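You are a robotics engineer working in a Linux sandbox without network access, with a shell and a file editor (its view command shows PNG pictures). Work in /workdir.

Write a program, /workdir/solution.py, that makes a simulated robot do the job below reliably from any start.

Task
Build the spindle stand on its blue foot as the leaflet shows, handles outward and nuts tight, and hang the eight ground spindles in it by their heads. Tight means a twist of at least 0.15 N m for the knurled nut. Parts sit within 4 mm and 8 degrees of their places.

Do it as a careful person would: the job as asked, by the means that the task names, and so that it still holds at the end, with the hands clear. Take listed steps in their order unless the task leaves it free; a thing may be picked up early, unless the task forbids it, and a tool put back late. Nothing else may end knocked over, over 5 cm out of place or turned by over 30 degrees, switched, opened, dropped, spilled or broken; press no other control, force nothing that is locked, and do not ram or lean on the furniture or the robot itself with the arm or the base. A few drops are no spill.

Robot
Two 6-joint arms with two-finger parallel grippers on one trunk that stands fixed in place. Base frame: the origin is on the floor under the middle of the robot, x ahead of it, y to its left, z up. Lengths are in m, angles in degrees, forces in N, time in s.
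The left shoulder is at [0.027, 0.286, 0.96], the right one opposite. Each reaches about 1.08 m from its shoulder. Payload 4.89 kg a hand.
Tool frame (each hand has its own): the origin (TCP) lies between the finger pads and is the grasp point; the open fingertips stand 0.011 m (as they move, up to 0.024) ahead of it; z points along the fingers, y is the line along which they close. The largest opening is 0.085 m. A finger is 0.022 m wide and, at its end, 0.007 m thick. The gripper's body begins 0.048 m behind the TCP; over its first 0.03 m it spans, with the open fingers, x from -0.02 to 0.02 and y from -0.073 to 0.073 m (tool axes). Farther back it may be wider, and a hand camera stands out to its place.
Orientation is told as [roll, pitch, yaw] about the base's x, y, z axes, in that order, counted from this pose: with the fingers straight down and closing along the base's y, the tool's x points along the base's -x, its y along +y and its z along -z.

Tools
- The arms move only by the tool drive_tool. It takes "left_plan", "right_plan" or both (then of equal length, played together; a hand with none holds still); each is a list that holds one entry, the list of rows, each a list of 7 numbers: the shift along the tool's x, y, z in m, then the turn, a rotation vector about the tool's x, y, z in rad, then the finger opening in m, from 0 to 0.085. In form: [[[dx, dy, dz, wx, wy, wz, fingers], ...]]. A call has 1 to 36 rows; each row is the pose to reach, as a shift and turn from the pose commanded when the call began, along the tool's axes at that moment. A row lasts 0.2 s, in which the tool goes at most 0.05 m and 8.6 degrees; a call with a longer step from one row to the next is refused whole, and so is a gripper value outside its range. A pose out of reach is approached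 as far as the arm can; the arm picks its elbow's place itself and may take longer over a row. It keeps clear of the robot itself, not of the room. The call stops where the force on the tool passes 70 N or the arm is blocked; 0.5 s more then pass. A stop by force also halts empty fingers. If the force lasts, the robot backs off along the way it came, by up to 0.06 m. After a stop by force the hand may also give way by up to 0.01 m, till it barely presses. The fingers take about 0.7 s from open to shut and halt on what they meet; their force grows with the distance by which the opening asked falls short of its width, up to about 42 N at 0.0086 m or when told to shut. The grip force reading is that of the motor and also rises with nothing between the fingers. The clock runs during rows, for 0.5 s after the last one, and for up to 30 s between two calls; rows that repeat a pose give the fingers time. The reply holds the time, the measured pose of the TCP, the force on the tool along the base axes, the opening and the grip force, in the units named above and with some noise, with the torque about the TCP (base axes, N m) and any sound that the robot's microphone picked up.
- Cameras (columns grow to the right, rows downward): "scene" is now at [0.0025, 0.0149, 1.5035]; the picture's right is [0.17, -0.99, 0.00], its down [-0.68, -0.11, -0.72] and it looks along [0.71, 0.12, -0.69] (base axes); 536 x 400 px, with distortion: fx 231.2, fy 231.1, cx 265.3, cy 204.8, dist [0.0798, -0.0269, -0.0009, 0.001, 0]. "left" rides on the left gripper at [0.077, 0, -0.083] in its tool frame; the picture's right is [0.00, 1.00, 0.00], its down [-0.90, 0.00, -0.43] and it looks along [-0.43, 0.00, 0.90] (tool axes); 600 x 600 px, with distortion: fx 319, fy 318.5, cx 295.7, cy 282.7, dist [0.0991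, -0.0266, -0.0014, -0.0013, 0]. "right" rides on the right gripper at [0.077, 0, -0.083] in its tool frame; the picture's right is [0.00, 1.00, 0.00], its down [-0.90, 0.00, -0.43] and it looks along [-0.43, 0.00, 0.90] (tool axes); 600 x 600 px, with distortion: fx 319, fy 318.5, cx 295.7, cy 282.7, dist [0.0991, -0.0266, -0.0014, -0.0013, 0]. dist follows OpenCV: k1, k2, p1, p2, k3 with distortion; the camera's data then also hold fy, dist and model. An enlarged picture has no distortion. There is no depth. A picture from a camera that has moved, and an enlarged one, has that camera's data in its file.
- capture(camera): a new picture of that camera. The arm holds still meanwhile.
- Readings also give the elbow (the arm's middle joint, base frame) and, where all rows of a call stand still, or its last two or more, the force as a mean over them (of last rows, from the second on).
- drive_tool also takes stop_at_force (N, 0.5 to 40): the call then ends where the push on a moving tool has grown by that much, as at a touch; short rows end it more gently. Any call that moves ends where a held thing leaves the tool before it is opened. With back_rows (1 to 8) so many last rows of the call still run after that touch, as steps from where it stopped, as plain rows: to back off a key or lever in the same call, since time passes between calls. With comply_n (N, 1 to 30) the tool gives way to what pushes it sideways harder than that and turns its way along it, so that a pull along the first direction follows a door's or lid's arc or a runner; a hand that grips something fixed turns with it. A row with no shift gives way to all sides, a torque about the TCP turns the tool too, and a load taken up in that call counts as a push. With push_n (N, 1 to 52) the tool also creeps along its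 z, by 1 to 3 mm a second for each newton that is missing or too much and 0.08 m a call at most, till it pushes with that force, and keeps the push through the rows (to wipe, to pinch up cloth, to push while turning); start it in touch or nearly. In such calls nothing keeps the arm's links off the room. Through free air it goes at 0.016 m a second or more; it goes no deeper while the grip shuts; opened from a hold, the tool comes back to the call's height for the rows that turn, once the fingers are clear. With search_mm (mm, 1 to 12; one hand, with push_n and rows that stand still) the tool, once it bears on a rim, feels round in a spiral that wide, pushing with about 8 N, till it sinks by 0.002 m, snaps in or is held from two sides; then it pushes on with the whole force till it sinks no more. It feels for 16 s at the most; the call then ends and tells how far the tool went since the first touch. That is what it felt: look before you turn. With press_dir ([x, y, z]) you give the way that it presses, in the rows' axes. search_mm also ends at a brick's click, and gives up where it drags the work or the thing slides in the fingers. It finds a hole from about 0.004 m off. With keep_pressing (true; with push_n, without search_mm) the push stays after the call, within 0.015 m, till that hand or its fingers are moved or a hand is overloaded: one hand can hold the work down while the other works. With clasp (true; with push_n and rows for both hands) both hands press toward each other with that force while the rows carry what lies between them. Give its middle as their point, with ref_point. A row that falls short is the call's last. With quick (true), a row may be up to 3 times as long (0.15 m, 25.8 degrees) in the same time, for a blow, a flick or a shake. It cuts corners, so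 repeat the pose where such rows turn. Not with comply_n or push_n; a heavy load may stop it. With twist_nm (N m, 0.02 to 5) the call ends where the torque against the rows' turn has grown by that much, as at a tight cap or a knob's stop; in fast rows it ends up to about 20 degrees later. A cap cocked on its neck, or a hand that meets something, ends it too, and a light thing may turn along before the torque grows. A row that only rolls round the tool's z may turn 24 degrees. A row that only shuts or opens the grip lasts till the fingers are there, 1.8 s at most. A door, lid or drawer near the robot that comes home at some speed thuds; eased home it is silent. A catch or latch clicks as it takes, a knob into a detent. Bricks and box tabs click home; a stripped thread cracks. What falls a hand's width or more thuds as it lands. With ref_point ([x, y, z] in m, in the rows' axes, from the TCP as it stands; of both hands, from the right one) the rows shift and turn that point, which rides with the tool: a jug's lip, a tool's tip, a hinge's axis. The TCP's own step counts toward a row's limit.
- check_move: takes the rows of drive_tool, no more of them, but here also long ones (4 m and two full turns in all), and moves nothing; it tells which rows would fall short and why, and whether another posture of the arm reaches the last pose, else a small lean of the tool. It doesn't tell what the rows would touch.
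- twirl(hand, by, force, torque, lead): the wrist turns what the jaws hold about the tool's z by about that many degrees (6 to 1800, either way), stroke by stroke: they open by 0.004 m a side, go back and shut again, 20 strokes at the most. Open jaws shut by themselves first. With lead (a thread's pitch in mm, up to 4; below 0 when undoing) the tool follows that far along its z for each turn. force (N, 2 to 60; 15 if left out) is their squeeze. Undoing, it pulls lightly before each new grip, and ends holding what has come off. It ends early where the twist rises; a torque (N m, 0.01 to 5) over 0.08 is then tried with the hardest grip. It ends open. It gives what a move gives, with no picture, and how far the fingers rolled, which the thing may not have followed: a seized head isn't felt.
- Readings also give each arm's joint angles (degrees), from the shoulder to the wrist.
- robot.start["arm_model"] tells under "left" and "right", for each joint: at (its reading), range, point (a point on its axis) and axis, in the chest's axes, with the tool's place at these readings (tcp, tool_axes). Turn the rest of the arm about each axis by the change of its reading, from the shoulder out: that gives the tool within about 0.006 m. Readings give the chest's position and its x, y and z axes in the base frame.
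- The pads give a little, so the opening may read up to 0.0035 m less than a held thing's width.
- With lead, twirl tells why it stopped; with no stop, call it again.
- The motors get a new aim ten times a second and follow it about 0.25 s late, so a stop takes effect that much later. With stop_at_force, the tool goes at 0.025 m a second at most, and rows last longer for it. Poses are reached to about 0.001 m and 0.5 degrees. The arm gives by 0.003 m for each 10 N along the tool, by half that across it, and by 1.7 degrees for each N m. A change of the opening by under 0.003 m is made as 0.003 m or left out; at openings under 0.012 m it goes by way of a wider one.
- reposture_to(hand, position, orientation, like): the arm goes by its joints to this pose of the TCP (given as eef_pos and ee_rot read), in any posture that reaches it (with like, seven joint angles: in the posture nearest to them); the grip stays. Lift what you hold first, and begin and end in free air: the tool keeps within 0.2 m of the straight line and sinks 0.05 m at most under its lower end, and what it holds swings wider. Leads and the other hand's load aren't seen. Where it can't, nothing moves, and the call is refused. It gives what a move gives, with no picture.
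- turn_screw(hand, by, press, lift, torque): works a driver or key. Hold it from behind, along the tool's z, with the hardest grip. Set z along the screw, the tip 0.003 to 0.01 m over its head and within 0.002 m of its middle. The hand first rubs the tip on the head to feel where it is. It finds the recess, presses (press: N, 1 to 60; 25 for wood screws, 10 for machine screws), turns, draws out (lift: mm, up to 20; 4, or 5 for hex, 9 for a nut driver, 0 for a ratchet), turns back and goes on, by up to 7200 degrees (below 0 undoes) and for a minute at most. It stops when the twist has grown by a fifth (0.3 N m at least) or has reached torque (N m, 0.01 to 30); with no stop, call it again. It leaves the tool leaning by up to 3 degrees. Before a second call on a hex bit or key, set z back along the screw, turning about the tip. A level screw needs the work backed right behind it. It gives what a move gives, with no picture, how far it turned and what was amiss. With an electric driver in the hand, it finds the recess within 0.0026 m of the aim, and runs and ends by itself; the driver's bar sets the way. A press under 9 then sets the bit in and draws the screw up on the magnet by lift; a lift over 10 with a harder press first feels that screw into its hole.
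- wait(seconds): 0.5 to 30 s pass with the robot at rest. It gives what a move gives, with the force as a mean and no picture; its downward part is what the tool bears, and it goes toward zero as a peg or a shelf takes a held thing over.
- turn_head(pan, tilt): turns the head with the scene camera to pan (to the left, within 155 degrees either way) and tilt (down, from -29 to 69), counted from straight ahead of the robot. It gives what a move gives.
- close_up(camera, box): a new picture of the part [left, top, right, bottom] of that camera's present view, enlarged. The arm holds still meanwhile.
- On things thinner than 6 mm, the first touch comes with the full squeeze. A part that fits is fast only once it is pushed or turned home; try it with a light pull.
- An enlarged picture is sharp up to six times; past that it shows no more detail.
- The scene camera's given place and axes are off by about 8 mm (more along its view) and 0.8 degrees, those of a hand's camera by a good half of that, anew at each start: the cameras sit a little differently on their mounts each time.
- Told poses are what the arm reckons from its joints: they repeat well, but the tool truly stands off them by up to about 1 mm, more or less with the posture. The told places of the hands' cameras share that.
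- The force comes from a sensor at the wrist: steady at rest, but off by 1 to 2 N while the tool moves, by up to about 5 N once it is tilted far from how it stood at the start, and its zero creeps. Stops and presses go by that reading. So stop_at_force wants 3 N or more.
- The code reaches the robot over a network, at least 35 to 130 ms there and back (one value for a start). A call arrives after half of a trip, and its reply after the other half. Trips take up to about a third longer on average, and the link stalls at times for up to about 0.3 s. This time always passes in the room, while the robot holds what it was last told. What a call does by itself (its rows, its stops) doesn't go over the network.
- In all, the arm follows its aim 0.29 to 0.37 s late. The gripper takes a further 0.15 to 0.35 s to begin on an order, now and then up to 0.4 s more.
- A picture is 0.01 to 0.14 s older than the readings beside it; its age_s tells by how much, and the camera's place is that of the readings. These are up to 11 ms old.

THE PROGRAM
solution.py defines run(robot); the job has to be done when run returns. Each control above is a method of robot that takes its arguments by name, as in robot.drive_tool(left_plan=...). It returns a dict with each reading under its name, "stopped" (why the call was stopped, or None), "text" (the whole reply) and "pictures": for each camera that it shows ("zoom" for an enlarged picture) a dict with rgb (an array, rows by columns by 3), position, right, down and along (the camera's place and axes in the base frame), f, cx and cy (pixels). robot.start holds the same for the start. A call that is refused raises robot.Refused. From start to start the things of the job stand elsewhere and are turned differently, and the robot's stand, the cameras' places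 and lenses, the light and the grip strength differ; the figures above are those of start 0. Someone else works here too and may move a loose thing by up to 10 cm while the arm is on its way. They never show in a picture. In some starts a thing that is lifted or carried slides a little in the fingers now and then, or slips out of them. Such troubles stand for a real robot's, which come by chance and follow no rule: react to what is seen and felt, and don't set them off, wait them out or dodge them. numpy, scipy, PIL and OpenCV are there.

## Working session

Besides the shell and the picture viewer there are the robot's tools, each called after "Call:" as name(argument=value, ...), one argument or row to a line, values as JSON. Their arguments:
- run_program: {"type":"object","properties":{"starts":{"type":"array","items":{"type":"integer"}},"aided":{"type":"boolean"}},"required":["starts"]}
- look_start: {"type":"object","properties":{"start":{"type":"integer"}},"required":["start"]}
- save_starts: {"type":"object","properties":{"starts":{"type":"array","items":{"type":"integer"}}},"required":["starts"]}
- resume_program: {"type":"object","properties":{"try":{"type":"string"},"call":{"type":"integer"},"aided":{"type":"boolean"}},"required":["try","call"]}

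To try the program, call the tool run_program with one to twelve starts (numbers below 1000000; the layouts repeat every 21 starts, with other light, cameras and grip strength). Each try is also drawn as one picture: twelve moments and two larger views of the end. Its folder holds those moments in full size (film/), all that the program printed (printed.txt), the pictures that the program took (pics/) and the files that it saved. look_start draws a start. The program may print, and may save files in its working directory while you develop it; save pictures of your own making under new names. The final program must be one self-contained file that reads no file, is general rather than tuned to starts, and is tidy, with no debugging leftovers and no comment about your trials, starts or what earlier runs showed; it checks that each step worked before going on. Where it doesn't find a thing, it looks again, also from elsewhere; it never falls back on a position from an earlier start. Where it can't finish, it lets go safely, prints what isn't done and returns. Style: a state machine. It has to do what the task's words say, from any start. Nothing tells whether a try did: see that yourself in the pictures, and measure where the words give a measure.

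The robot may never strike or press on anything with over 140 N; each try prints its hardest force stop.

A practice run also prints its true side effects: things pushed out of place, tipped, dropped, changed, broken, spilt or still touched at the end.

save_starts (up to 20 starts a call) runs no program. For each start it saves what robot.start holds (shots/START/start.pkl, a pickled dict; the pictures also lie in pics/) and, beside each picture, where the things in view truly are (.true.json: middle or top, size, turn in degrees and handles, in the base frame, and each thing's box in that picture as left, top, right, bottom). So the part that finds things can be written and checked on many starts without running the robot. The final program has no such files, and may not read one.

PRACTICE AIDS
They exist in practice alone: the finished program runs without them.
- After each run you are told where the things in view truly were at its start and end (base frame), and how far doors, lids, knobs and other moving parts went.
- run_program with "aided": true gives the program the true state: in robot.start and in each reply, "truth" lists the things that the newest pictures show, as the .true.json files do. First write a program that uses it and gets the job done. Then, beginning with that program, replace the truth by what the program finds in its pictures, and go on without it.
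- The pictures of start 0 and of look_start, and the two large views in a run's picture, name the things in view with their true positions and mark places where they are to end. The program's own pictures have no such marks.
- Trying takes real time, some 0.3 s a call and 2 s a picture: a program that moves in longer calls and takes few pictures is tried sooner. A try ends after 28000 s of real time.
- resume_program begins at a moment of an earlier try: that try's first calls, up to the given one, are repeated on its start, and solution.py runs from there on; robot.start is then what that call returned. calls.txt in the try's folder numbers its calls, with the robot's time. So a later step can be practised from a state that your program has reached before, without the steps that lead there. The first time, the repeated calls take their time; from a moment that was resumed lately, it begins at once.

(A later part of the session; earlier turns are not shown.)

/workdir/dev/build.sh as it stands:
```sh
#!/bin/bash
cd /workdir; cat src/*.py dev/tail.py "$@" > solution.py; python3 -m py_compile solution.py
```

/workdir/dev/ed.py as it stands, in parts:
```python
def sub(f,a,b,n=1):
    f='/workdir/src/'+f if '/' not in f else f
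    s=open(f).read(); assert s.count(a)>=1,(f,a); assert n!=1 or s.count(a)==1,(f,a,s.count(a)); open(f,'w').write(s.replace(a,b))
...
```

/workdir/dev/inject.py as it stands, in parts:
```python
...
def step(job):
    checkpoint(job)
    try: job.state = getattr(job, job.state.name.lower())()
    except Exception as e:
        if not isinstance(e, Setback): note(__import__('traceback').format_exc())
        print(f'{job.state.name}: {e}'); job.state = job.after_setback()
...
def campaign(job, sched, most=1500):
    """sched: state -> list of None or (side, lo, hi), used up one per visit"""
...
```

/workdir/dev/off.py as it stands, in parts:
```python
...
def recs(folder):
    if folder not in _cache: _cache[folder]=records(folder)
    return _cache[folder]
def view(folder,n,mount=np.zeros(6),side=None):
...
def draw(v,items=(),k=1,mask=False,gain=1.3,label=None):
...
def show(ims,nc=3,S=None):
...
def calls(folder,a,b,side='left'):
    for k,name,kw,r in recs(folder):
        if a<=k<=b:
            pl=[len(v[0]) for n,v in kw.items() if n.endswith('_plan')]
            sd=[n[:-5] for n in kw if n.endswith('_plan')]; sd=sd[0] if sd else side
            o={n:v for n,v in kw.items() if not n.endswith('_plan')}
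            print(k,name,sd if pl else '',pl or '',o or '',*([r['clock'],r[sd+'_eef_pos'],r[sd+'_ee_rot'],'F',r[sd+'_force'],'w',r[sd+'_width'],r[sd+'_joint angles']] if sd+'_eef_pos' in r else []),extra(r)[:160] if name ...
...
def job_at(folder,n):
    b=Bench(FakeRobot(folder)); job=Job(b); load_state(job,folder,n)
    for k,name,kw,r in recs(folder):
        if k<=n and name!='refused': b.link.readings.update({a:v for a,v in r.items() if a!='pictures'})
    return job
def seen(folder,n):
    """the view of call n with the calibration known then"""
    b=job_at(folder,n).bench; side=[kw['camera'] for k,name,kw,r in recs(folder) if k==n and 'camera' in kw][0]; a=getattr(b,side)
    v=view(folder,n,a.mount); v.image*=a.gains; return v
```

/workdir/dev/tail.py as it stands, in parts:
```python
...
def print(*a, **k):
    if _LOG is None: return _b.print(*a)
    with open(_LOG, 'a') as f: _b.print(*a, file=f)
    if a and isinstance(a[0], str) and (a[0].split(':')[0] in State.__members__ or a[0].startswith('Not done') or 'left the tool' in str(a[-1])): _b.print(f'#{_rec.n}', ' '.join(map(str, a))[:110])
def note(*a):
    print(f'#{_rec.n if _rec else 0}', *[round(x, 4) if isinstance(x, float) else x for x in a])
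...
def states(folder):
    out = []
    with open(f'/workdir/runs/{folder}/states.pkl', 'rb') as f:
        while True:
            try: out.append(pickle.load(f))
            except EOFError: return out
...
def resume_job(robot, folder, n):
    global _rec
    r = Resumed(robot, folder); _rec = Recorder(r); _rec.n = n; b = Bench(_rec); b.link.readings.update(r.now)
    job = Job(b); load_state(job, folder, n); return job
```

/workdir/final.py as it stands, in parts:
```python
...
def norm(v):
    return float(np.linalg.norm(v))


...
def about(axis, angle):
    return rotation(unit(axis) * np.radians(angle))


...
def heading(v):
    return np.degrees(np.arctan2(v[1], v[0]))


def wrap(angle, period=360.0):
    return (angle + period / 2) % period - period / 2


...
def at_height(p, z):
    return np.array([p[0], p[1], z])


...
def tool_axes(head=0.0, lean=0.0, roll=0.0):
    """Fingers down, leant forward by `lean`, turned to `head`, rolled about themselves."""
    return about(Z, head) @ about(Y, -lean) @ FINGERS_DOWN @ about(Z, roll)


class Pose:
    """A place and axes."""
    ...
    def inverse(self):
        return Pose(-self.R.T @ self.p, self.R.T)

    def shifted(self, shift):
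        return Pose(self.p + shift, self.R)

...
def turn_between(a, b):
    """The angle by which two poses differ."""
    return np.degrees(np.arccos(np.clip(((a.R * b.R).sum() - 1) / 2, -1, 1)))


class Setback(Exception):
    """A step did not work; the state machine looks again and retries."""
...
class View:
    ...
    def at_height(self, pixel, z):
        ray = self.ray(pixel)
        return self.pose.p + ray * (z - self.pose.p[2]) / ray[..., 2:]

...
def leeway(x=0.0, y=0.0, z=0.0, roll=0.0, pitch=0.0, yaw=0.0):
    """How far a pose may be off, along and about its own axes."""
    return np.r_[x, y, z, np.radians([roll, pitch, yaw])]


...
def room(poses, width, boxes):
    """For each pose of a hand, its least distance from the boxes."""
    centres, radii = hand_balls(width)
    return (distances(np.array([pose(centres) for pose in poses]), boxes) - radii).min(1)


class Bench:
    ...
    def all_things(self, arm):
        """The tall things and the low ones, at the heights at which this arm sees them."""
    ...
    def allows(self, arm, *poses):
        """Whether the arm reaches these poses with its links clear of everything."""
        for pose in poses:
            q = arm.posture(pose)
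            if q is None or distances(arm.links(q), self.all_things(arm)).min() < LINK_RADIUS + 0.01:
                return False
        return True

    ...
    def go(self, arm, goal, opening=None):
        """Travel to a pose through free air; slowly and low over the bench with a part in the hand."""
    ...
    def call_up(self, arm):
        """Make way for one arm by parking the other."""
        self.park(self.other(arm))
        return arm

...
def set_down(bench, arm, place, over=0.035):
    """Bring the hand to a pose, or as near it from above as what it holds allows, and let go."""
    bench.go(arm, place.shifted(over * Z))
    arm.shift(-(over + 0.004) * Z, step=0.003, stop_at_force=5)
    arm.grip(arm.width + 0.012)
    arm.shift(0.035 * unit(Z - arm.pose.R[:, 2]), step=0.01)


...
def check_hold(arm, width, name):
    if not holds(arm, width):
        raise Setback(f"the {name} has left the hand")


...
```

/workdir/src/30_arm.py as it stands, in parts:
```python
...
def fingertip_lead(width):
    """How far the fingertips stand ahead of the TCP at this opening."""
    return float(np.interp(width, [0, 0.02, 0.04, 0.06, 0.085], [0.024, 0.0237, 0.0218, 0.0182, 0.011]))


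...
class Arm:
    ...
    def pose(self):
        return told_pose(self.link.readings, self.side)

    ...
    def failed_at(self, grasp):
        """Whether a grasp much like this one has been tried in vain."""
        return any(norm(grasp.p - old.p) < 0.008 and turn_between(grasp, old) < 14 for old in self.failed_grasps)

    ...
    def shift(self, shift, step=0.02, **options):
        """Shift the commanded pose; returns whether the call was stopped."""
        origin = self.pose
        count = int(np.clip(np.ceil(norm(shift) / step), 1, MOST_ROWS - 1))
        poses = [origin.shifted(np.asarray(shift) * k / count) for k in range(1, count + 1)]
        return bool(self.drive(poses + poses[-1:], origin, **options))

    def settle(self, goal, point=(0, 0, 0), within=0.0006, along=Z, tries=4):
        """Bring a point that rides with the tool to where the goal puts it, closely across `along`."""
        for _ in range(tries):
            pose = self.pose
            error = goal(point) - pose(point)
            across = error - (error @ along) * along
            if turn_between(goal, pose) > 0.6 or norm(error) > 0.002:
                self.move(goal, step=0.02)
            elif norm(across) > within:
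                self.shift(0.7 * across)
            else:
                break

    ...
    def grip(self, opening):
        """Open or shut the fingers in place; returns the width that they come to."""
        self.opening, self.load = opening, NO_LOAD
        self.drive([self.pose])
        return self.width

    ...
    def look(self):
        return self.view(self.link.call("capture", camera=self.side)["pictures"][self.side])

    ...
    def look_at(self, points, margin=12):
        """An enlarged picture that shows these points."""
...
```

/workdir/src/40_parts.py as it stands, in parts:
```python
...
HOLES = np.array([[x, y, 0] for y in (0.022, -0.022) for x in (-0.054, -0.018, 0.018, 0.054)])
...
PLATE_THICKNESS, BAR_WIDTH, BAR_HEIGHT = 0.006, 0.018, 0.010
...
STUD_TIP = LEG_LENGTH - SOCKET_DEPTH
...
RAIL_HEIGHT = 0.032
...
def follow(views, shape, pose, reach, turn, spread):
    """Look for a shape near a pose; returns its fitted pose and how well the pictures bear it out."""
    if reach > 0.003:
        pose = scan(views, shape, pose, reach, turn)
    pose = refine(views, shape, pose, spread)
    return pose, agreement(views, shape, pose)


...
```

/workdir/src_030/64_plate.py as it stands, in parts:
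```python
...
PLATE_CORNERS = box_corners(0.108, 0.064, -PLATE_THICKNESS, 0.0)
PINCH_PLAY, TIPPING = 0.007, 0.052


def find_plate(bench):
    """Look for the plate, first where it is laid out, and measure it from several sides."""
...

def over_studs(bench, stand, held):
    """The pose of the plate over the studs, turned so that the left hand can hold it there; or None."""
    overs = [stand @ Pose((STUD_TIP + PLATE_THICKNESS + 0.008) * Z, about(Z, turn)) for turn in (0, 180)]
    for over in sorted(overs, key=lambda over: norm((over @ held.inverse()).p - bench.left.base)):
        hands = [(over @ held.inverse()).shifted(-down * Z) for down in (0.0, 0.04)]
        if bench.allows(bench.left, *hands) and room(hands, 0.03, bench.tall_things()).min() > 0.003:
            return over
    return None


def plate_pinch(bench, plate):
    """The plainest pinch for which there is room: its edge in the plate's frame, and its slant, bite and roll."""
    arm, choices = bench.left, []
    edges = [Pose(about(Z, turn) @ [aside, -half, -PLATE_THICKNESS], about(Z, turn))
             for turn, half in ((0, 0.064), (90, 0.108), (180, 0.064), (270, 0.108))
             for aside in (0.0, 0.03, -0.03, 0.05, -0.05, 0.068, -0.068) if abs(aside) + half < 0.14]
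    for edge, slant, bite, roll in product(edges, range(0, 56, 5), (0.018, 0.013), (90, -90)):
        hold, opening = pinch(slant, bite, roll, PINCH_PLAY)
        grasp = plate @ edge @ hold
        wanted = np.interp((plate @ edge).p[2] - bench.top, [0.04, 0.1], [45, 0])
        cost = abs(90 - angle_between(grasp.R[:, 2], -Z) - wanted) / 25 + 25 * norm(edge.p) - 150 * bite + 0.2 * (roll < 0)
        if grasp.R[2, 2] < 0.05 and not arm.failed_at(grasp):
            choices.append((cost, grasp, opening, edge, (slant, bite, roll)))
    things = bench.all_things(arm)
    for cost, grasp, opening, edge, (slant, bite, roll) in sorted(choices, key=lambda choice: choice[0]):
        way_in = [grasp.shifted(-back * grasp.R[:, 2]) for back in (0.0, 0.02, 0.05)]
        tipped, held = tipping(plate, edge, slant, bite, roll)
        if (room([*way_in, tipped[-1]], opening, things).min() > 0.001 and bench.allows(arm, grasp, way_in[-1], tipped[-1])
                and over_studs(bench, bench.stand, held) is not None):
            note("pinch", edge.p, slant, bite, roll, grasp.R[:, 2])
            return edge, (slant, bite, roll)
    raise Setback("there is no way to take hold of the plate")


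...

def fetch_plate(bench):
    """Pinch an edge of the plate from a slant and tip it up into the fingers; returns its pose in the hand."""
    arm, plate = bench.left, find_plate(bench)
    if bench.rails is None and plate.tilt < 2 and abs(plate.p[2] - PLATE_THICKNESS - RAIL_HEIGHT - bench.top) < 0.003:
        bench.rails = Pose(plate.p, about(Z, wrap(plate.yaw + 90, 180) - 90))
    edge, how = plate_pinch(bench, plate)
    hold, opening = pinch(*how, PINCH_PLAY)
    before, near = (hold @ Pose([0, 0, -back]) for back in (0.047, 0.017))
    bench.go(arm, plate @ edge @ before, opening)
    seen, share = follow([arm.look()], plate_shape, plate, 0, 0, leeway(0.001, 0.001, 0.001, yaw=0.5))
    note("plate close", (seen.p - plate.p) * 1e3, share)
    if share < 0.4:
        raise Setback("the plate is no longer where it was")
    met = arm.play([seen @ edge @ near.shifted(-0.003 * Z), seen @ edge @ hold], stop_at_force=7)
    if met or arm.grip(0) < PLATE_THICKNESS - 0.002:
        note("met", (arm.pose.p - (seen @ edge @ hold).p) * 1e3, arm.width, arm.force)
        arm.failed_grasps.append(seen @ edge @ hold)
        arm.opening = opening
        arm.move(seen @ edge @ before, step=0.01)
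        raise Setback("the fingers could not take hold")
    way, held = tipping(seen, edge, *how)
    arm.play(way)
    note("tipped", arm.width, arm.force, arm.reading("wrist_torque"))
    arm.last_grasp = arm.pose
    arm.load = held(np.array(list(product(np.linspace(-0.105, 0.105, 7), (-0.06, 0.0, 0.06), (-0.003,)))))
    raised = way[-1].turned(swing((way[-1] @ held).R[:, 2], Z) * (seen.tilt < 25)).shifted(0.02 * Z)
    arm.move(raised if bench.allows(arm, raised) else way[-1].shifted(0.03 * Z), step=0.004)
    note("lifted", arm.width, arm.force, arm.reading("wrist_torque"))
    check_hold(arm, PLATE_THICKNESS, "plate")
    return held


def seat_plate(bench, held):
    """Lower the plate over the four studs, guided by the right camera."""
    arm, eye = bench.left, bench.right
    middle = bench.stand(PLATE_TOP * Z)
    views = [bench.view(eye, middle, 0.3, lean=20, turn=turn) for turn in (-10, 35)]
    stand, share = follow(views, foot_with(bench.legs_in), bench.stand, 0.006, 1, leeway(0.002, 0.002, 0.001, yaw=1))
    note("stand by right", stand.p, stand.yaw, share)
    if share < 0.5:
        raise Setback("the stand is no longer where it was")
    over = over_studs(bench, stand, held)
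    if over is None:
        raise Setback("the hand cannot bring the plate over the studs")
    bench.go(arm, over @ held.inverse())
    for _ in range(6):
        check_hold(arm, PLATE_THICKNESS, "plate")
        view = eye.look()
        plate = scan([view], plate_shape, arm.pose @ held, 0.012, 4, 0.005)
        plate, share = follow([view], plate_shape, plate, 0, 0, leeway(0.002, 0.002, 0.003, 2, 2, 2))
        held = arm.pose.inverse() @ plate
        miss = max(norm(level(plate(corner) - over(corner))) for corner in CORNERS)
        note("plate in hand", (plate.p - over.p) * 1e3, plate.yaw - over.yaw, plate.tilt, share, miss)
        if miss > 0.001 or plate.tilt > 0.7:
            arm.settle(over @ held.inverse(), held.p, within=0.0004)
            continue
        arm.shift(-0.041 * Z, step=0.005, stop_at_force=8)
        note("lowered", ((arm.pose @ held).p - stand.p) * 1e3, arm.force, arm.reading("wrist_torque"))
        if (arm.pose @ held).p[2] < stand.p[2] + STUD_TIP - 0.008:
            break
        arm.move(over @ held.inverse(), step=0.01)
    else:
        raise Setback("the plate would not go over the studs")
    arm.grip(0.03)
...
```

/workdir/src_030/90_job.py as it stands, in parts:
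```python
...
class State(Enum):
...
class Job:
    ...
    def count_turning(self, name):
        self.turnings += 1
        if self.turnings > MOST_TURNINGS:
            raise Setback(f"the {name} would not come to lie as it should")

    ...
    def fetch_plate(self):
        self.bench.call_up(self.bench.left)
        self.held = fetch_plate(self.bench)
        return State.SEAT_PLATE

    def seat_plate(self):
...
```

```bash
cd /workdir; for d in runs/02[2-8]_* runs/030_*; do [ -f $d/log.txt ] && grep -H -E "left the (tool|hand)" $d/log.txt | cut -c1-150; done | grep -v INJ | head -60
```

```text
runs/024_start33/log.txt:   [406 drive_tool] heard: thud | stopped in row 12 (left hand): the held thing left the tool; the commanded pose is now the 
runs/024_start33/log.txt:SET_NUT: the left arm was stopped: stopped in row 12 (left hand): the held thing left the tool; the commanded pose is now the
runs/024_start36/log.txt:   [739 drive_tool] heard: thud | stopped in row 12 (right hand): the held thing left the tool; the commanded pose is now the
runs/024_start36/log.txt:PASS_SPINDLE: the right arm was stopped: stopped in row 12 (right hand): the held thing left the tool; the commanded pose is 
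runs/024_start38/log.txt:   [277 drive_tool] heard: thud | stopped in row 13 (right hand): the held thing left the tool; the commanded pose is now the
runs/024_start38/log.txt:TURN_NUT: the right arm was stopped: stopped in row 13 (right hand): the held thing left the tool; the commanded pose is now 
runs/025_start43/log.txt:#272 the right arm was stopped: stopped in row 25 (right hand): the held thing left the tool; the commanded pose is now the m
runs/025_start43/log.txt:TURN_NUT: the right arm was stopped: stopped in row 25 (right hand): the held thing left the tool; the commanded pose is now 
runs/025_start43/log.txt:#442 the nut has left the hand
runs/025_start43/log.txt:SET_NUT: the nut has left the hand
runs/025_start47/log.txt:#195 the plate has left the hand
runs/025_start47/log.txt:SEAT_PLATE: the plate has left the hand
runs/025_start48/log.txt:#360 the left arm was stopped: stopped in row 5 (left hand): the held thing left the tool; the commanded pose is now the meas
runs/025_start48/log.txt:SET_NUT: the left arm was stopped: stopped in row 5 (left hand): the held thing left the tool; the commanded pose is now the 
runs/025_start48/log.txt:#512 the left arm was stopped: stopped in row 7 (left hand): the held thing left the tool; the commanded pose is now the meas
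runs/025_start48/log.txt:SET_NUT: the left arm was stopped: stopped in row 7 (left hand): the held thing left the tool; the commanded pose is now the 
runs/025_start49/log.txt:#190 the plate has left the hand
runs/025_start49/log.txt:SEAT_PLATE: the plate has left the hand
runs/028_start2/log.txt:#258 setback the plate has left the hand
runs/028_start7/log.txt:SEAT_LEG: the left arm was stopped: stopped in row 15 (left hand): the held thing left the tool; the commanded pose is now the
runs/030_start104/log.txt:   [232 drive_tool] heard: thud | stopped in row 6 (left hand): the held thing left the tool; the commanded pose is now the 
runs/030_start104/log.txt:#232 the left arm was stopped: stopped in row 6 (left hand): the held thing left the tool; the commanded pose is now the mea
runs/030_start104/log.txt:SEAT_HANDLE: the left arm was stopped: stopped in row 6 (left hand): the held thing left the tool; the commanded pose is now
runs/030_start104/log.txt:#323 the nut has left the hand
runs/030_start104/log.txt:FETCH_NUT: the nut has left the hand
runs/030_start107/log.txt:   [389 drive_tool] heard: thud | stopped in row 17 (left hand): the held thing left the tool; the commanded pose is now the
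runs/030_start107/log.txt:#389 the left arm was stopped: stopped in row 17 (left hand): the held thing left the tool; the commanded pose is now the me
runs/030_start107/log.txt:SET_NUT: the left arm was stopped: stopped in row 17 (left hand): the held thing left the tool; the commanded pose is now th
```

```bash
cd /workdir; cat > /tmp/a.py <<'E'
exec(open('dev/off.py').read())
for f,n in (('025_start47',195),('025_start49',190),('028_start2',258)):
    print(f); calls(f,n-13,n)
E
python3 /tmp/a.py | cut -c1-210; grep -n -E "tipped|lifted|pinch" runs/025_start47/log.txt runs/025_start49/log.txt runs/028_start2/log.txt | cut -c1-160
```

```text
025_start47
182 drive_tool left [23]  292.0 [0.802, 0.521, 0.8171] [44.9, 0.2, -94.6] F [-0.8, -1.3, -0.4] w 0.0339 [-24.6, 44.5, 0.0, 105.8, 191.4, 70.0, -111.7] 
183 capture   {'camera': 'left'} 
184 drive_tool left [2] {'stop_at_force': 7} 294.7 [0.8364, 0.5186, 0.7853] [45.0, -0.3, -94.1] F [-1.1, -1.0, 0.0] w 0.0339 [-23.0, 50.7, 0.0, 99.0, 191.3, 71.0, -109.7] 
185 drive_tool left [1]  296.0 [0.8366, 0.5188, 0.7878] [46.1, -0.2, -94.2] F [-2.2, -1.3, 3.6] w 0.023 [-23.2, 50.9, 0.0, 99.3, 192.9, 70.6, -109.6] 
186 drive_tool left [10]  298.8 [0.8369, 0.5181, 0.8245] [64.4, 0.1, -94.1] F [0.6, -1.7, 0.1] w 0.0064 [-25.1, 55.5, 0.0, 101.0, 217.8, 64.0, -103.6] 
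187 drive_tool left [6]  300.6 [0.8372, 0.5181, 0.8739] [63.9, 0.0, -94.1] F [-1.3, -1.6, -0.5] w 0.0 [-25.0, 49.1, 0.0, 102.6, 212.4, 64.2, -103.8] stopped in row 6 (left hand): the held thing left the tool; t
188 check_move right [19]  every row is in reach
189 drive_tool right [19]  305.2 [0.6932, 0.1886, 1.0818] [-0.1, -20.0, 33.2] F [-1.3, -0.2, -1.0] w 0.0851 [35.3, 45.0, 0.0, 42.9, 107.8, 90.8, 2.0] 
190 capture   {'camera': 'right'} 
191 check_move right [8]  every row is in reach
192 drive_tool right [8]  307.6 [0.7309, 0.1638, 1.0815] [0.1, -20.1, 78.2] F [-0.1, 0.5, -0.2] w 0.0851 [28.2, 50.6, 0.0, 31.1, 94.9, 74.7, -48.2] 
193 capture   {'camera': 'right'} 
194 check_move left [23]  every row is in reach
195 drive_tool left [23]  313.4 [0.6734, 0.2231, 0.9124] [89.8, 0.2, -91.8] F [-1.8, -2.0, -0.2] w 0.0 [8.3, 55.2, 0.0, 118.1, 263.1, 96.5, -90.2] 
025_start49
177 drive_tool left [23]  271.5 [0.8079, 0.5114, 0.817] [44.9, 0.1, -94.4] F [1.0, 1.0, 3.1] w 0.034 [-23.4, 44.8, 0.0, 105.1, 191.3, 70.8, -110.5] 
178 capture   {'camera': 'left'} 
179 drive_tool left [2] {'stop_at_force': 7} 274.1 [0.8421, 0.5099, 0.7846] [44.9, 0.0, -94.4] F [0.3, 1.6, 2.0] w 0.034 [-22.0, 51.1, 0.0, 98.1, 191.0, 71.8, -109.4] 
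180 drive_tool left [1]  275.4 [0.842, 0.5101, 0.7876] [46.1, 0.1, -94.4] F [-0.5, 1.5, 6.9] w 0.0231 [-22.2, 51.3, 0.0, 98.5, 192.7, 71.2, -109.2] 
181 drive_tool left [10]  278.0 [0.8438, 0.5088, 0.8242] [64.5, 0.0, -94.6] F [1.8, 2.2, 4.3] w 0.0063 [-24.1, 55.9, 0.0, 99.9, 217.3, 64.2, -103.3] 
182 drive_tool left [6]  279.6 [0.8438, 0.5087, 0.8734] [63.8, -0.1, -94.6] F [1.3, 2.3, 2.5] w 0.0 [-24.1, 49.5, 0.0, 101.6, 211.8, 64.5, -103.5] stopped in row 6 (left hand): the held thing left the tool; the
183 check_move right [18]  every row is in reach
184 drive_tool right [18]  283.9 [0.6936, 0.1432, 1.0812] [-0.3, -20.0, 30.9] F [-0.1, -0.2, -1.7] w 0.0853 [32.8, 39.3, 0.0, 52.8, 112.1, 90.9, 1.8] 
185 capture   {'camera': 'right'} 
186 check_move right [8]  every row is in reach
187 drive_tool right [8]  286.3 [0.7305, 0.116, 1.0807] [0.1, -20.1, 76.1] F [-0.7, 0.1, -1.5] w 0.0853 [25.3, 43.8, 0.0, 43.4, 100.1, 74.5, -49.1] 
188 capture   {'camera': 'right'} 
189 check_move left [26]  every row is in reach
190 drive_tool left [26]  292.7 [0.6751, 0.173, 0.9133] [90.1, 0.1, -89.6] F [1.6, 3.3, 3.3] w 0.0 [16.3, 56.0, 0.0, 112.8, 259.0, 106.8, -90.1] 
028_start2
245 drive_tool left [21]  373.8 [0.8094, 0.5977, 0.8169] [45.1, -0.1, -76.4] F [-1.3, -1.2, -0.8] w 0.0336 [-26.2, 46.5, 0.0, 102.2, 193.0, 81.0, -98.9] 
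246 capture   {'camera': 'left'} 
247 drive_tool left [2] {'stop_at_force': 7} 376.6 [0.8421, 0.6056, 0.7855] [45.1, -0.1, -76.4] F [-4.2, -2.2, 2.2] w 0.0356 [-25.6, 52.7, 0.0, 95.1, 192.2, 81.4, -98.4] 
248 drive_tool left [1]  378.1 [0.8447, 0.6064, 0.7971] [46.7, 0.5, -77.0] F [1.2, -1.8, 21.1] w 0.0 [-25.6, 52.2, 0.0, 95.2, 193.4, 81.1, -99.1] 
249 drive_tool left [10]  380.8 [0.8419, 0.6064, 0.8136] [63.2, -0.8, -76.4] F [-1.6, -1.9, -2.1] w 0.0 [-26.7, 57.5, 0.0, 97.2, 217.2, 78.0, -95.2] 
250 drive_tool left [6]  382.7 [0.842, 0.6059, 0.864] [63.2, -0.8, -76.4] F [-1.5, -1.9, -2.3] w 0.0 [-26.6, 51.4, 0.0, 98.9, 212.9, 78.1, -95.2] 
251 check_move right [18]  every row is in reach
252 drive_tool right [18]  387.1 [0.6894, 0.1327, 1.0802] [-0.3, -19.7, 30.6] F [0.1, -0.6, 0.8] w 0.0852 [32.3, 37.8, 0.0, 55.4, 112.9, 90.9, 1.7] 
253 capture   {'camera': 'right'} 
254 check_move right [8]  every row is in reach
255 drive_tool right [8]  389.6 [0.7266, 0.1058, 1.0813] [0.0, -20.2, 75.5] F [-0.4, 0.1, 1.0] w 0.0852 [24.8, 41.8, 0.0, 46.9, 101.8, 74.5, -48.9] 
256 capture   {'camera': 'right'} 
257 check_move left [25]  every row is in reach
258 drive_tool left [25]  395.8 [0.6678, 0.1635, 0.9112] [90.1, 0.4, -89.3] F [-1.3, -3.2, -3.5] w 0.0 [18.0, 56.3, 0.0, 112.7, 259.1, 108.7, -90.4] 
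runs/025_start47/log.txt:69:#185 pinched 0.023 0.0265 [-2.2 -1.3  3.6] [ 0.09 -0.65  0.11]
runs/025_start47/log.txt:70:#186 tipped 0.0064 [ 0.6 -1.7  0.1] [ 0.01 -0.55  0.18]
runs/025_start47/log.txt:71:#187 lifted 0.0 [-1.3 -1.6 -0.5] [ 0.03 -0.13  0.19]
runs/025_start47/log.txt:94:#235 pinched 0.0205 0.0265 [-2.9 -1.6  7.4] [ 0.07 -0.53  0.15]
runs/025_start47/log.txt:95:#236 tipped 0.0061 [-1.5 -1.5 -2.4] [0.02 0.04 0.17]
runs/025_start47/log.txt:96:#237 lifted 0.0061 [-1.1 -1.5 -3.2] [ 0.02 -0.02  0.14]
runs/025_start49/log.txt:69:#180 pinched 0.0231 0.0265 [-0.5  1.5  6.9] [-0.18 -0.3  -0.17]
runs/025_start49/log.txt:70:#181 tipped 0.0063 [1.8 2.2 4.3] [-0.12  0.14 -0.37]
runs/025_start49/log.txt:71:#182 lifted 0.0 [1.3 2.3 2.5] [-0.09  0.43 -0.33]
runs/028_start2/log.txt:84:#207 pinched 0.022 0.0265 [-2.8 -1.   7.4] [ 0.21 -1.24  0.15]
runs/028_start2/log.txt:85:#208 tipped 0.0068 [ 0.3 -3.   2.5] [ 0.42 -1.08  0.23]
runs/028_start2/log.txt:86:#209 lifted 0.006 [-0.8 -2.1 -4.3] [ 0.19 -0.18  0.26]
runs/028_start2/log.txt:104:#248 pinched 0.0 0.0265 [ 1.2 -1.8 21.1] [ 0.5  -0.56  0.09]
runs/028_start2/log.txt:105:#249 tipped 0.0 [-1.6 -1.9 -2.1] [ 0.21 -0.35  0.18]
runs/028_start2/log.txt:106:#250 lifted 0.0 [-1.5 -1.9 -2.3] [ 0.23 -0.37  0.18]
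```

```bash
cd /workdir; for d in runs/029_*; do echo $d; grep -E "INJECTED|RESULT|^Not done|^[A-Z_]+:" $d/log.txt | cut -c1-110 | uniq -c | head -14; done
```

```text
runs/029_start63
      2 SEAT_LEG: the leg would not enter its socket
      1 #272 INJECTED left [0.7558 0.1244 0.8814]
      1 SEAT_LEG: injected drop
      1 #388 INJECTED left [ 0.7357 -0.0206  0.9014]
      1 SEAT_LEG: injected drop
      1 #544 INJECTED left [0.8006 0.3927 0.8944]
      1 SEAT_PLATE: injected drop
      1 FETCH_PLATE: the fingers could not take hold
      1 #637 INJECTED left [0.7455 0.0817 0.9666]
      1 SEAT_HANDLE: injected drop
runs/029_start64
      1 SEAT_LEG: the left arm was stopped: stopped in row 20 (left hand): the held thing left the tool; the commanded
      1 #291 INJECTED left [0.7482 0.3505 0.9441]
      1 SEAT_PLATE: injected drop
      7 FETCH_PLATE: there is no way to take hold of the plate
      1 Not done: 1 x plate, 2 x handle, 4 x nut
runs/029_start65
      1 #280 INJECTED right [ 0.9062 -0.0408  0.8269]
      1 FETCH_SPINDLE: injected drop
      1 #356 INJECTED left [0.8262 0.013  0.9925]
      1 HANG_SPINDLE: injected drop
      1 #483 INJECTED right [ 0.862  -0.1212  0.8353]
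      1 PASS_SPINDLE: injected drop
      1 #581 INJECTED left [0.747  0.1569 1.0839]
      1 HANG_SPINDLE: injected drop
      1 PICK_UP_SPINDLE: there is no way to take hold of the spindle
      4 PICK_UP_SPINDLE: the fingers could not take hold
runs/029_start66
      1 #84 INJECTED left [0.7532 0.266  0.9189]
      1 SEAT_LEG: injected drop
      1 #266 INJECTED left [0.654  0.0762 0.92  ]
      1 SEAT_LEG: injected drop
      3 PICK_UP_LEG: there is no way to take hold of the leg
      1 FETCH_LEG: no leg was found
      3 PICK_UP_LEG: there is no way to take hold of the leg
      1 Not done: 1 x leg, 1 x plate, 2 x handle
runs/029_start67
      1 #205 INJECTED left [0.7696 0.325  0.9557]
      1 SEAT_PLATE: injected drop
      7 FETCH_PLATE: there is no way to take hold of the plate
      1 Not done: 1 x plate, 2 x handle, 4 x nut
runs/029_start68
      1 SEAT_LEG: the leg has left the hand
      1 #383 INJECTED right [ 0.8428 -0.0012  0.8384]
      1 PASS_SPINDLE: injected drop
      1 #498 INJECTED left [0.7814 0.1726 1.0833]
      1 HANG_SPINDLE: injected drop
      1 #599 INJECTED right [ 0.8327 -0.0362  0.8383]
      1 PASS_SPINDLE: injected drop
      1 #733 INJECTED left [0.7187 0.2751 1.072 ]
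      1 HANG_SPINDLE: injected drop
runs/029_start69
      1 #119 INJECTED left [ 0.7087 -0.0495  0.8727]
      1 FETCH_LEG: injected drop
      1 #206 INJECTED left [0.6623 0.038  0.901 ]
      1 SEAT_LEG: injected drop
      1 #407 INJECTED left [0.7316 0.5275 0.8563]
      1 FETCH_PLATE: injected drop
      4 RECOVER: the stand was not found
      1 #543 INJECTED left [0.6744 0.432  0.9062]
      1 SEAT_HANDLE: injected drop
runs/029_start70
      1 #197 INJECTED left [0.7682 0.3677 0.9479]
      1 SEAT_PLATE: injected drop
      7 FETCH_PLATE: there is no way to take hold of the plate
      1 Not done: 1 x plate, 2 x handle, 4 x nut
runs/029_start71
      1 #306 INJECTED right [ 0.8056 -0.0394  0.9065]
      1 PASS_SPINDLE: injected drop
      1 PASS_SPINDLE: the fingers could not take hold
      6 RECOVER: there is no free way for the left arm
      1 Not done: 8 x spindle
      1 FINISH: there is no free way for the left arm
runs/029_start72
      1 #84 INJECTED left [0.7584 0.1096 0.8997]
      1 SEAT_LEG: injected drop
      7 PICK_UP_LEG: there is no way to take hold of the leg
      1 Not done: 4 x leg, 1 x plate, 2 x handle
runs/029_start73
      1 #181 INJECTED left [0.6619 0.2726 0.9617]
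      1 SEAT_PLATE: injected drop
      4 FETCH_PLATE: there is no way to take hold of the plate
      1 RECOVER: the stand was not found
      2 FETCH_PLATE: there is no way to take hold of the plate
      1 Not done: 1 x plate, 2 x handle, 4 x nut
runs/029_start74
      1 #290 INJECTED right [0.8642 0.0733 0.829 ]
      1 PASS_SPINDLE: injected drop
      1 #372 INJECTED left [0.7628 0.2975 1.0703]
      1 HANG_SPINDLE: injected drop
      1 PICK_UP_SPINDLE: the fingers could not take hold
      1 #496 INJECTED right [ 0.8453 -0.0019  0.8296]
      1 PASS_SPINDLE: injected drop
      2 HANG_SPINDLE: the stand is no longer where it was
      1 #663 INJECTED left [0.7623 0.2626 1.079 ]
      1 HANG_SPINDLE: injected drop
      1 FETCH_SPINDLE: the spindle is no longer where it was
      1 PICK_UP_SPINDLE: the fingers could not take hold
      1 PASS_SPINDLE: the spindle's head is not where it should be
      1 PASS_SPINDLE: the fingers could not take hold
```

```bash
cd /workdir; cat > /tmp/a.py <<'E'
exec(open('dev/off.py').read())
ims=[]
for f,n in (('029_start64',291),('029_start67',205),('029_start70',197),('029_start73',181)):
    st=[(k,d['job']['state']) for k,d in states(f) if k>=n][:4]; print(f,st)
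    L=[l for l in open(f'runs/{f}/log.txt') if 'fit plate_shape' in l and int(l.split()[0][1:])>n][:1]; print(L)
    k=int(L[0].split()[0][1:]); v=seen(f,k); ims.append(draw(v,label=f)); b=job_at(f,k).bench; print(b.stand.p,b.stand.yaw,b.rails.p,b.rails.yaw,b.rack.p)
show(ims,2,520)
E
python3 /tmp/a.py
```

```text
029_start64 [(292, ('S', 'RECOVER')), (304, ('S', 'FETCH_PLATE')), (313, ('S', 'RECOVER')), (323, ('S', 'FETCH_PLATE'))]
['#313   fit plate_shape [0.7346 0.3655 0.7675] 95.1471 8.2004 0.7386\n']
[0.7118 0.1284 0.7724] -90.41889655480276 [0.8449 0.4404 0.7763] -85.96697393478698 [ 0.7134 -0.1772  0.7484]
029_start67 [(206, ('S', 'RECOVER')), (218, ('S', 'FETCH_PLATE')), (227, ('S', 'RECOVER')), (237, ('S', 'FETCH_PLATE'))]
['#227   fit plate_shape [0.911  0.2872 0.7507] -93.027 2.9587 0.8883\n']
[0.7431 0.1848 0.7733] -92.31776183846577 [0.9562 0.5137 0.7774] -88.83306794424773 [ 0.764  -0.1354  0.7493]
029_start70 [(198, ('S', 'RECOVER')), (210, ('S', 'FETCH_PLATE')), (219, ('S', 'RECOVER')), (229, ('S', 'FETCH_PLATE'))]
['#219   fit plate_shape [0.8557 0.3206 0.7663] -38.2761 12.1427 0.75\n']
[0.7443 0.1819 0.7732] -89.75537785631114 [0.8993 0.5083 0.7772] -94.51695840560308 [ 0.7684 -0.1192  0.7492]
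029_start73 [(182, ('S', 'RECOVER')), (194, ('S', 'FETCH_PLATE')), (203, ('S', 'RECOVER')), (213, ('S', 'FETCH_PLATE'))]
['#203   fit plate_shape [0.7876 0.2952 0.759 ] 95.8167 4.6516 0.5436\n']
[0.6572 0.1386 0.7725] -89.82147879630578 [0.8222 0.4625 0.7769] -87.77773106157962 [ 0.6563 -0.1813  0.7485]
```

View /workdir/pics/m.png

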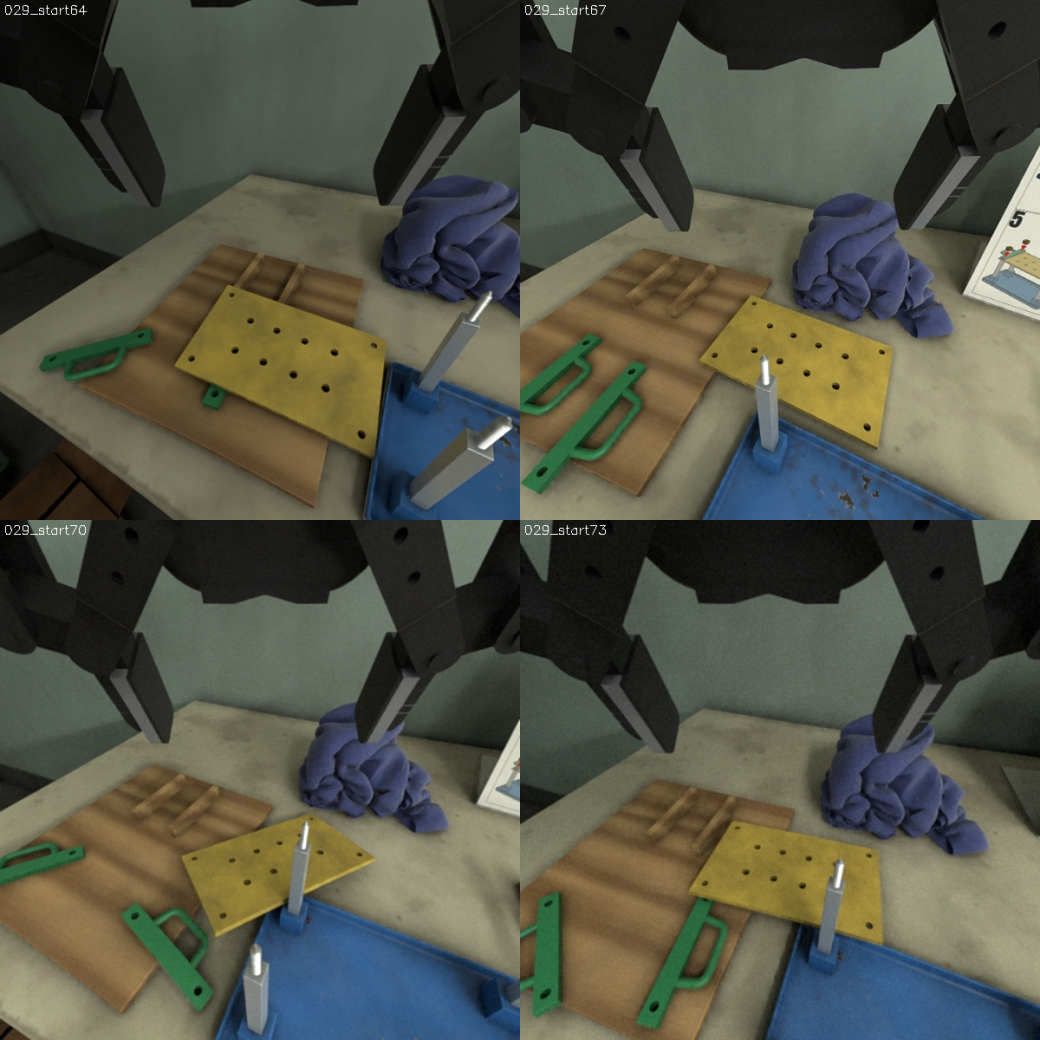

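```bash
cd /workdir; cat dev/ed.py; cat > /tmp/e.py <<'E'
exec(open('dev/ed.py').read())
sub('src/30_arm.py','if turn_between(goal, pose) > 0.6 or norm(error) > 0.002:','if turn_between(goal, pose) > askew or norm(error) > 0.002:')
sub('src/30_arm.py','def settle(self, goal, point=(0, 0, 0), within=0.0006, along=Z, tries=4):','def settle(self, goal, point=(0, 0, 0), within=0.0006, askew=0.6, along=Z, tries=4):')
sub('src/64_plate.py','''    over = over_studs(bench, stand, held)
    if over is None:
        raise Setback("the hand cannot bring the plate over the studs")
    bench.go(arm, over @ held.inverse())
    for _ in range(6):
''','''    over = over_studs(bench, held)
    if over is None:
        raise Setback("the hand cannot bring the plate over the studs")
    over = stand @ bench.stand.inverse() @ over
    bench.go(arm, over @ held.inverse())
    for allowed in (0.001, 0.001, 0.001, 0.0013, 0.0013, 0.0016, 0.0016):
''')
sub('src/64_plate.py','''        if miss > 0.001 or plate.tilt > 0.7:
            arm.settle(over @ held.inverse(), held.p, within=0.0004)
''','''        if miss > allowed or plate.tilt > 700 * allowed:
            arm.settle(over @ held.inverse(), held.p, within=0.0004, askew=0.3)
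''')
sub('src/64_plate.py','def over_studs(bench, stand, held):','def over_studs(bench, held):')
sub('src/64_plate.py','overs = [stand @ Pose((STUD_TIP','overs = [bench.stand @ Pose((STUD_TIP')
sub('src/64_plate.py','over_studs(bench, bench.stand, held) is not None','over_studs(bench, held) is not None')
sub('src/64_plate.py','''            return edge, (slant, bite, roll)
    raise Setback("there is no way to take hold of the plate")
''','''            return edge, (slant, bite, roll)
    return None, None
''')
sub('src/64_plate.py','''def fetch_plate(bench):
    """Pinch an edge of the plate from a slant and tip it up into the fingers; returns its pose in the hand."""
    arm, plate = bench.left, find_plate(bench)
''','''def fetch_plate(bench, plate):
    """Pinch an edge of the plate from a slant and tip it up into the fingers; returns its pose in the hand, or None."""
    arm = bench.left
''')
sub('src/64_plate.py','''    edge, how = plate_pinch(bench, plate)
''','''    edge, how = plate_pinch(bench, plate)
    if edge is None:
        return None
''')
sub('src/64_plate.py','''    arm.load = held(np.array(list(product(np.linspace(-0.105, 0.105, 7), (-0.06, 0.0, 0.06), (-0.003,)))))
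''','''    arm.load = held(PLATE_POINTS)
''')
sub('src/64_plate.py','''PINCH_PLAY, TIPPING = 0.007, 0.052
''','''PLATE_POINTS = np.array(list(product(np.linspace(-0.105, 0.105, 7), (-0.06, 0.0, 0.06), (-0.003,))))
PINCH_PLAY, TIPPING = 0.007, 0.052
HOLE_OPENING, HOLE_DIP = 2 * norm(HOLES[1]) - 0.007, 0.002
''')
sub('src/64_plate.py','''def seat_plate(bench, held):''','''def hold_by_holes(bench, plate):
    """A hold with a corner of each fingertip in a hole, either side of the plate's middle; and a place on the rails."""
    arm, things = bench.left, bench.all_things(bench.left)
    rails = bench.rails or Pose(bench.stand([-0.33, 0.12, 0]), bench.stand.R)
    rails = Pose(at_height(rails.p, bench.top + RAIL_HEIGHT + PLATE_THICKNESS), rails.R)
    for (lean, roll), hole in product(((40, 180), (30, 180), (30, 0)), HOLES[[1, 2, 5, 6]]):
        axes = tool_axes(heading(hole) + 90, lean, roll)
        corner = axes @ [-0.011 * np.sign(axes[2, 0]), 0, fingertip_lead(HOLE_OPENING)]
        hold = Pose(-HOLE_DIP * Z - corner, axes)
        grasp = plate @ hold
        way = [grasp.shifted(up * Z) for up in (0.005, 0.03, 0.06)]
        if arm.failed_at(grasp) or room(way, HOLE_OPENING, things).min() < 0.002 or not bench.allows(arm, *way[::2]):
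            continue
        for turn in sorted((0, 180, 15, -15, 165, 195), key=lambda turn: abs(wrap(rails.yaw + turn - plate.yaw)) // 90):
            place = rails @ Pose(np.zeros(3), about(Z, turn)) @ hold
            if bench.allows(arm, place, place.shifted(0.04 * Z)):
                note("by holes", lean, roll, hole, turn)
                return hold, place
    raise Setback("there is no way to take hold of the plate")


def move_plate(bench, plate):
    """Lift a plate that lies too low to be pinched by two of its holes, and lay it on its rails."""
    arm = bench.left
    hold, place = hold_by_holes(bench, plate)
    bench.go(arm, (plate @ hold).shifted(0.02 * Z), HOLE_OPENING)
    seen, share = follow([arm.look()], plate_shape, plate, 0, 0, leeway(0.001, 0.001, yaw=0.5))
    note("plate close", (seen.p - plate.p) * 1e3, share, arm.width)
    if share < 0.4:
        raise Setback("the plate is no longer where it was")
    grasp, up = seen @ hold, seen.R[:, 2]
    arm.settle(grasp.shifted(0.005 * up), within=0.0003, askew=0.3, along=up)
    arm.shift(-0.007 * up, step=0.001, stop_at_force=5)
    note("dipped", (arm.pose.p - grasp.p) * 1e3, arm.force)
    arm.look_at(seen(HOLES))
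    arm.failed_grasps.append(grasp)
    width = arm.grip(0)
    note("gripped", width, (arm.pose.p - grasp.p) * 1e3, arm.force)
    arm.last_grasp, arm.load = arm.pose, hold.inverse()(PLATE_POINTS)
    arm.shift(0.03 * Z, step=0.003)
    note("lifted", arm.width, arm.force)
    check_hold(arm, HOLE_OPENING, "plate")
    arm.look()
    set_down(bench, arm, place)


def seat_plate(bench, held):''')
sub('src/90_job.py','''        self.bench.call_up(self.bench.left)
        self.held = fetch_plate(self.bench)
        return State.SEAT_PLATE
''','''        """Take the plate; where it lies too low for that, lay it back on its rails first."""
        self.bench.call_up(self.bench.left)
        plate = find_plate(self.bench)
        self.held = fetch_plate(self.bench, plate)
        if self.held is not None:
            return State.SEAT_PLATE
        self.count_turning("plate")
        move_plate(self.bench, plate)
        return State.FETCH_PLATE
''')
E
python3 /tmp/e.py; cat > /tmp/a.py <<'E'
exec(open('dev/off.py').read())
for f,n,p,yaw in (('029_start64',313,[0.7346,0.3655,0.7675],95.1),('029_start67',227,[0.911,0.2872,0.7507],-93),('029_start70',219,[0.8557,0.3206,0.7663],-38.3),('029_start73',203,[0.7876,0.2952,0.759],95.8)):
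    b=job_at(f,n).bench
    try: h,pl=hold_by_holes(b,Pose(p,about(Z,yaw))); print(pl.p)
    except Setback as e: print(e)
E
python3 /tmp/a.py
```

```text
def sub(f,a,b,n=1):
    f='/workdir/src/'+f if '/' not in f else f
    s=open(f).read(); assert s.count(a)>=1,(f,a); assert n!=1 or s.count(a)==1,(f,a,s.count(a)); open(f,'w').write(s.replace(a,b))
def cut(f,a,b,new):
    """replace from the start of a up to the start of b (None: the end)"""
    f='/workdir/src/'+f; s=open(f).read(); assert s.count(a)==1,(f,a,s.count(a)); i=s.index(a); j=len(s) if b is None else s.index(b,i+1)
    open(f,'w').write(s[:i]+new+s[j:])
#0 by holes 40 180 [-0.018  0.022  0.   ] 180
[0.8419 0.4436 0.7968]
#0 by holes 40 180 [ 0.018 -0.022  0.   ] 0
[0.9533 0.517  0.7977]
#0 by holes 40 180 [-0.018 -0.022  0.   ] 180
[0.8962 0.5051 0.7976]
#0 by holes 40 180 [-0.018  0.022  0.   ] 180
[0.8192 0.4658 0.7969]
```

```bash
cd /workdir; cat > dev/r.py <<'E'
def run(robot):
    job = resume_job(robot, '029_start67', 218)
    campaign(job, {}, 1) if False else None
    n = 0
    while job.state not in (State.FETCH_HANDLE, State.END) and n < 6:
        step(job); n += 1
E
dev/build.sh dev/inject.py dev/r.py; head -3 runs/029_start67/calls.txt; sed -n 216,221p runs/029_start67/calls.txt | cut -c1-100
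```

```text
1 0.1 s check_move
2 2.3 s drive_tool
3 2.4 s check_move
216 344.4 s check_move
217 347.5 s drive_tool
218 347.6 s capture
219 349.0 s check_move
220 351.9 s drive_tool
221 352.0 s capture
```

Call:
resume_program(
  try="029_start67",
  call=218,
  aided=true,
)

```text
start 67: the program ran to its end; ended at 507 s after 93 calls; force stops 0; side effects: none; picture: runs/031_start67/film.png
truly, at the start (base frame, m): stand foot middle [0.828, 0.169, 0.757], turned 28.0 degrees; hole plate middle [0.957, 0.514, 0.775], turned -89.0 degrees; lifting handle middle [0.777, 0.53, 0.754], turned -90.0 degrees; lifting handle middle [0.804, 0.44, 0.754], turned -89.0 degrees; stand leg middle [0.779, -0.046, 0.83], turned -98.0 degrees; stand leg middle [0.77, -0.105, 0.83], turned -98.0 degrees; stand leg middle [0.761, -0.165, 0.83], turned -98.0 degrees; stand leg middle [0.752, -0.224, 0.83], turned -98.0 degrees; ground spindle middle [0.9, -0.042, 0.772], turned -98.0 degrees; ground spindle middle [0.896, -0.073, 0.772], turned -98.0 degrees; ground spindle middle [0.891, -0.105, 0.772], turned -98.0 degrees; ground spindle middle [0.886, -0.137, 0.772], turned -98.0 degrees; ground spindle middle [0.882, -0.168, 0.772], turned -98.0 degrees; ground spindle middle [0.877, -0.2, 0.772], turned -98.0 degrees; ground spindle middle [0.872, -0.232, 0.772], turned -98.0 degrees; ground spindle middle [0.868, -0.263, 0.772], turned -98.0 degrees
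truly, at the end (base frame, m): stand foot middle [0.745, 0.185, 0.757], turned 88.0 degrees; hole plate middle [0.933, 0.292, 0.748], turned -88.0 degrees; lifting handle middle [0.777, 0.534, 0.754], turned -90.0 degrees; lifting handle middle [0.765, 0.448, 0.754], turned -88.0 degrees; stand leg middle [0.798, 0.278, 0.824], turned -2.0 degrees; stand leg middle [0.791, 0.088, 0.824], turned -2.0 degrees; stand leg middle [0.699, 0.282, 0.824], turned -2.0 degrees; stand leg middle [0.691, 0.093, 0.824], turned -92.0 degrees; ground spindle middle [0.9, -0.042, 0.772], turned -98.0 degrees; ground spindle middle [0.896, -0.073, 0.772], turned -98.0 degrees; ground spindle middle [0.891, -0.105, 0.772], turned -98.0 degrees; ground spindle middle [0.886, -0.137, 0.772], turned -98.0 degrees; ground spindle middle [0.882, -0.168, 0.772], turned -98.0 degrees; ground spindle middle [0.877, -0.2, 0.772], turned -98.0 degrees; ground spindle middle [0.872, -0.232, 0.772], turned -98.0 degrees; ground spindle middle [0.867, -0.263, 0.772], turned -98.0 degrees
#235 FETCH_PLATE: the plate has left the hand
#267 FETCH_PLATE: the plate has left the hand
#299 FETCH_PLATE: the plate has left the hand
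```

```bash
cd /workdir; cut -c1-170 runs/031_start67/log.txt | grep -v -E "foot|rack|sits|stand by"; cat > /tmp/a.py <<'E'
exec(open('dev/off.py').read())
f='031_start67'
calls(f,226,236)
ims=[]
for k,name,kw,r in recs(f):
    if name=='close_up' and kw['camera']=='left': ims.append(draw(view(f,k),label=k))
show(ims[:3],3,500)
E
python3 /tmp/a.py | cut -c1-200
```

```text
== #218 FETCH_PLATE t=348 real=272 cpu=1
#227   fit plate_shape [0.9111 0.2873 0.751 ] 86.9583 2.986 0.8277
#227 by holes 40 180 [-0.018  0.022  0.   ] 180
#230 plate close [-0.134  -0.249  -0.0125] 0.9739 0.0506
#232 dipped [0.3985 0.2764 0.2922] [-0.3  1.5  0.9]
#234 gripped 0.0 [1.6985 0.6764 5.4922] [0.1 1.3 9.3]
#235 lifted 0.0 [-0.5  0.7 -0.7]
FETCH_PLATE: the plate has left the hand
== #235 RECOVER t=373 real=296 cpu=4
#247 review [0, 1, 2, 3] False [] [] [] []
== #247 FETCH_PLATE t=399 real=314 cpu=5
#256   fit plate_shape [0.9125 0.2856 0.751 ] 90.9563 2.9869 0.8731
#256 by holes 30 0 [-0.018  0.022  0.   ] 180
#259 plate close [ 0.4537 -0.4347 -0.0241] 1.0 0.0506
#264 dipped [0.072  0.2498 1.1394] [0.  1.1 0.8]
#266 gripped 0.0 [ 0.172  -0.0502  5.7394] [-2.   0.5  9. ]
#267 lifted 0.0 [-0.5  0.4 -0.7]
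FETCH_PLATE: the plate has left the hand
== #267 RECOVER t=427 real=340 cpu=8
#279 review [0, 1, 2, 3] False [] [] [] []
== #279 FETCH_PLATE t=451 real=356 cpu=9
#288   fit plate_shape [0.9189 0.2866 0.7504] 91.2359 2.9802 0.7898
#288 by holes 30 180 [-0.018  0.022  0.   ] 180
#291 plate close [-0.6343 -0.3725 -0.018 ] 0.823 0.0506
#296 dipped [0.3513 0.2669 2.0356] [-0.4  0.7 -0.1]
#298 gripped 0.0 [ 0.9513 -1.2331  5.8356] [-1.8 -2.1  6.8]
#299 lifted 0.0 [-0.4  0.8 -0.5]
FETCH_PLATE: the plate has left the hand
== #299 RECOVER t=480 real=387 cpu=12
#311 review [0, 1, 2, 3] False [] [] [] []
226 drive_tool left [11]  356.8 [0.8013, 0.2617, 1.0124] [0.1, -25.3, 21.8] F [0.1, 1.5, -0.2] w 0.0851 [5.5, 28.5, 0.0, 82.5, 133.8, 101.4, 25.0] 
227 capture   {'camera': 'left'} 
228 check_move left [26]  every row is in reach
229 drive_tool left [26]  365.8 [0.9079, 0.29, 0.7909] [-1.9, 37.5, 125.2] F [-0.5, 1.0, 0.4] w 0.0506 [-9.1, 55.6, 0.0, 74.4, 150.5, 57.9, 122.7] 
230 capture   {'camera': 'left'} 
231 drive_tool left [3]  367.3 [0.9084, 0.289, 0.7767] [-1.9, 37.4, 125.3] F [-0.4, 0.8, 0.6] w 0.0506 [-9.0, 57.0, 0.0, 74.2, 151.7, 57.9, 122.8] 
232 drive_tool left [9] {'stop_at_force': 5} 369.9 [0.9088, 0.2898, 0.7719] [-1.8, 37.4, 125.3] F [-0.3, 1.5, 0.9] w 0.0506 [-9.1, 57.5, 0.0, 74.0, 151.9, 57.9, 122.7] stopped in row 9 (left hand): th
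233 close_up   {'camera': 'left', 'box': [117, 221, 440, 544]} 
234 drive_tool left [1]  371.7 [0.9101, 0.2902, 0.7771] [-2.0, 37.8, 125.0] F [0.1, 1.3, 9.3] w 0.0 [-9.2, 57.2, 0.0, 73.8, 151.7, 57.5, 122.5] 
235 drive_tool left [11]  372.9 [0.9087, 0.2901, 0.7821] [-1.6, 37.5, 125.2] F [-0.5, 0.7, -0.7] w 0.0 [-9.1, 56.6, 0.0, 74.0, 150.8, 57.7, 122.5] stopped in row 4 (left hand): the held thing left the
236 drive_tool left [1]  374.2 [0.9086, 0.2901, 0.7823] [-1.6, 37.5, 125.2] F [-0.2, 1.0, -0.3] w 0.0122 [-9.1, 56.5, 0.0, 74.0, 150.8, 57.7, 122.5] 
```

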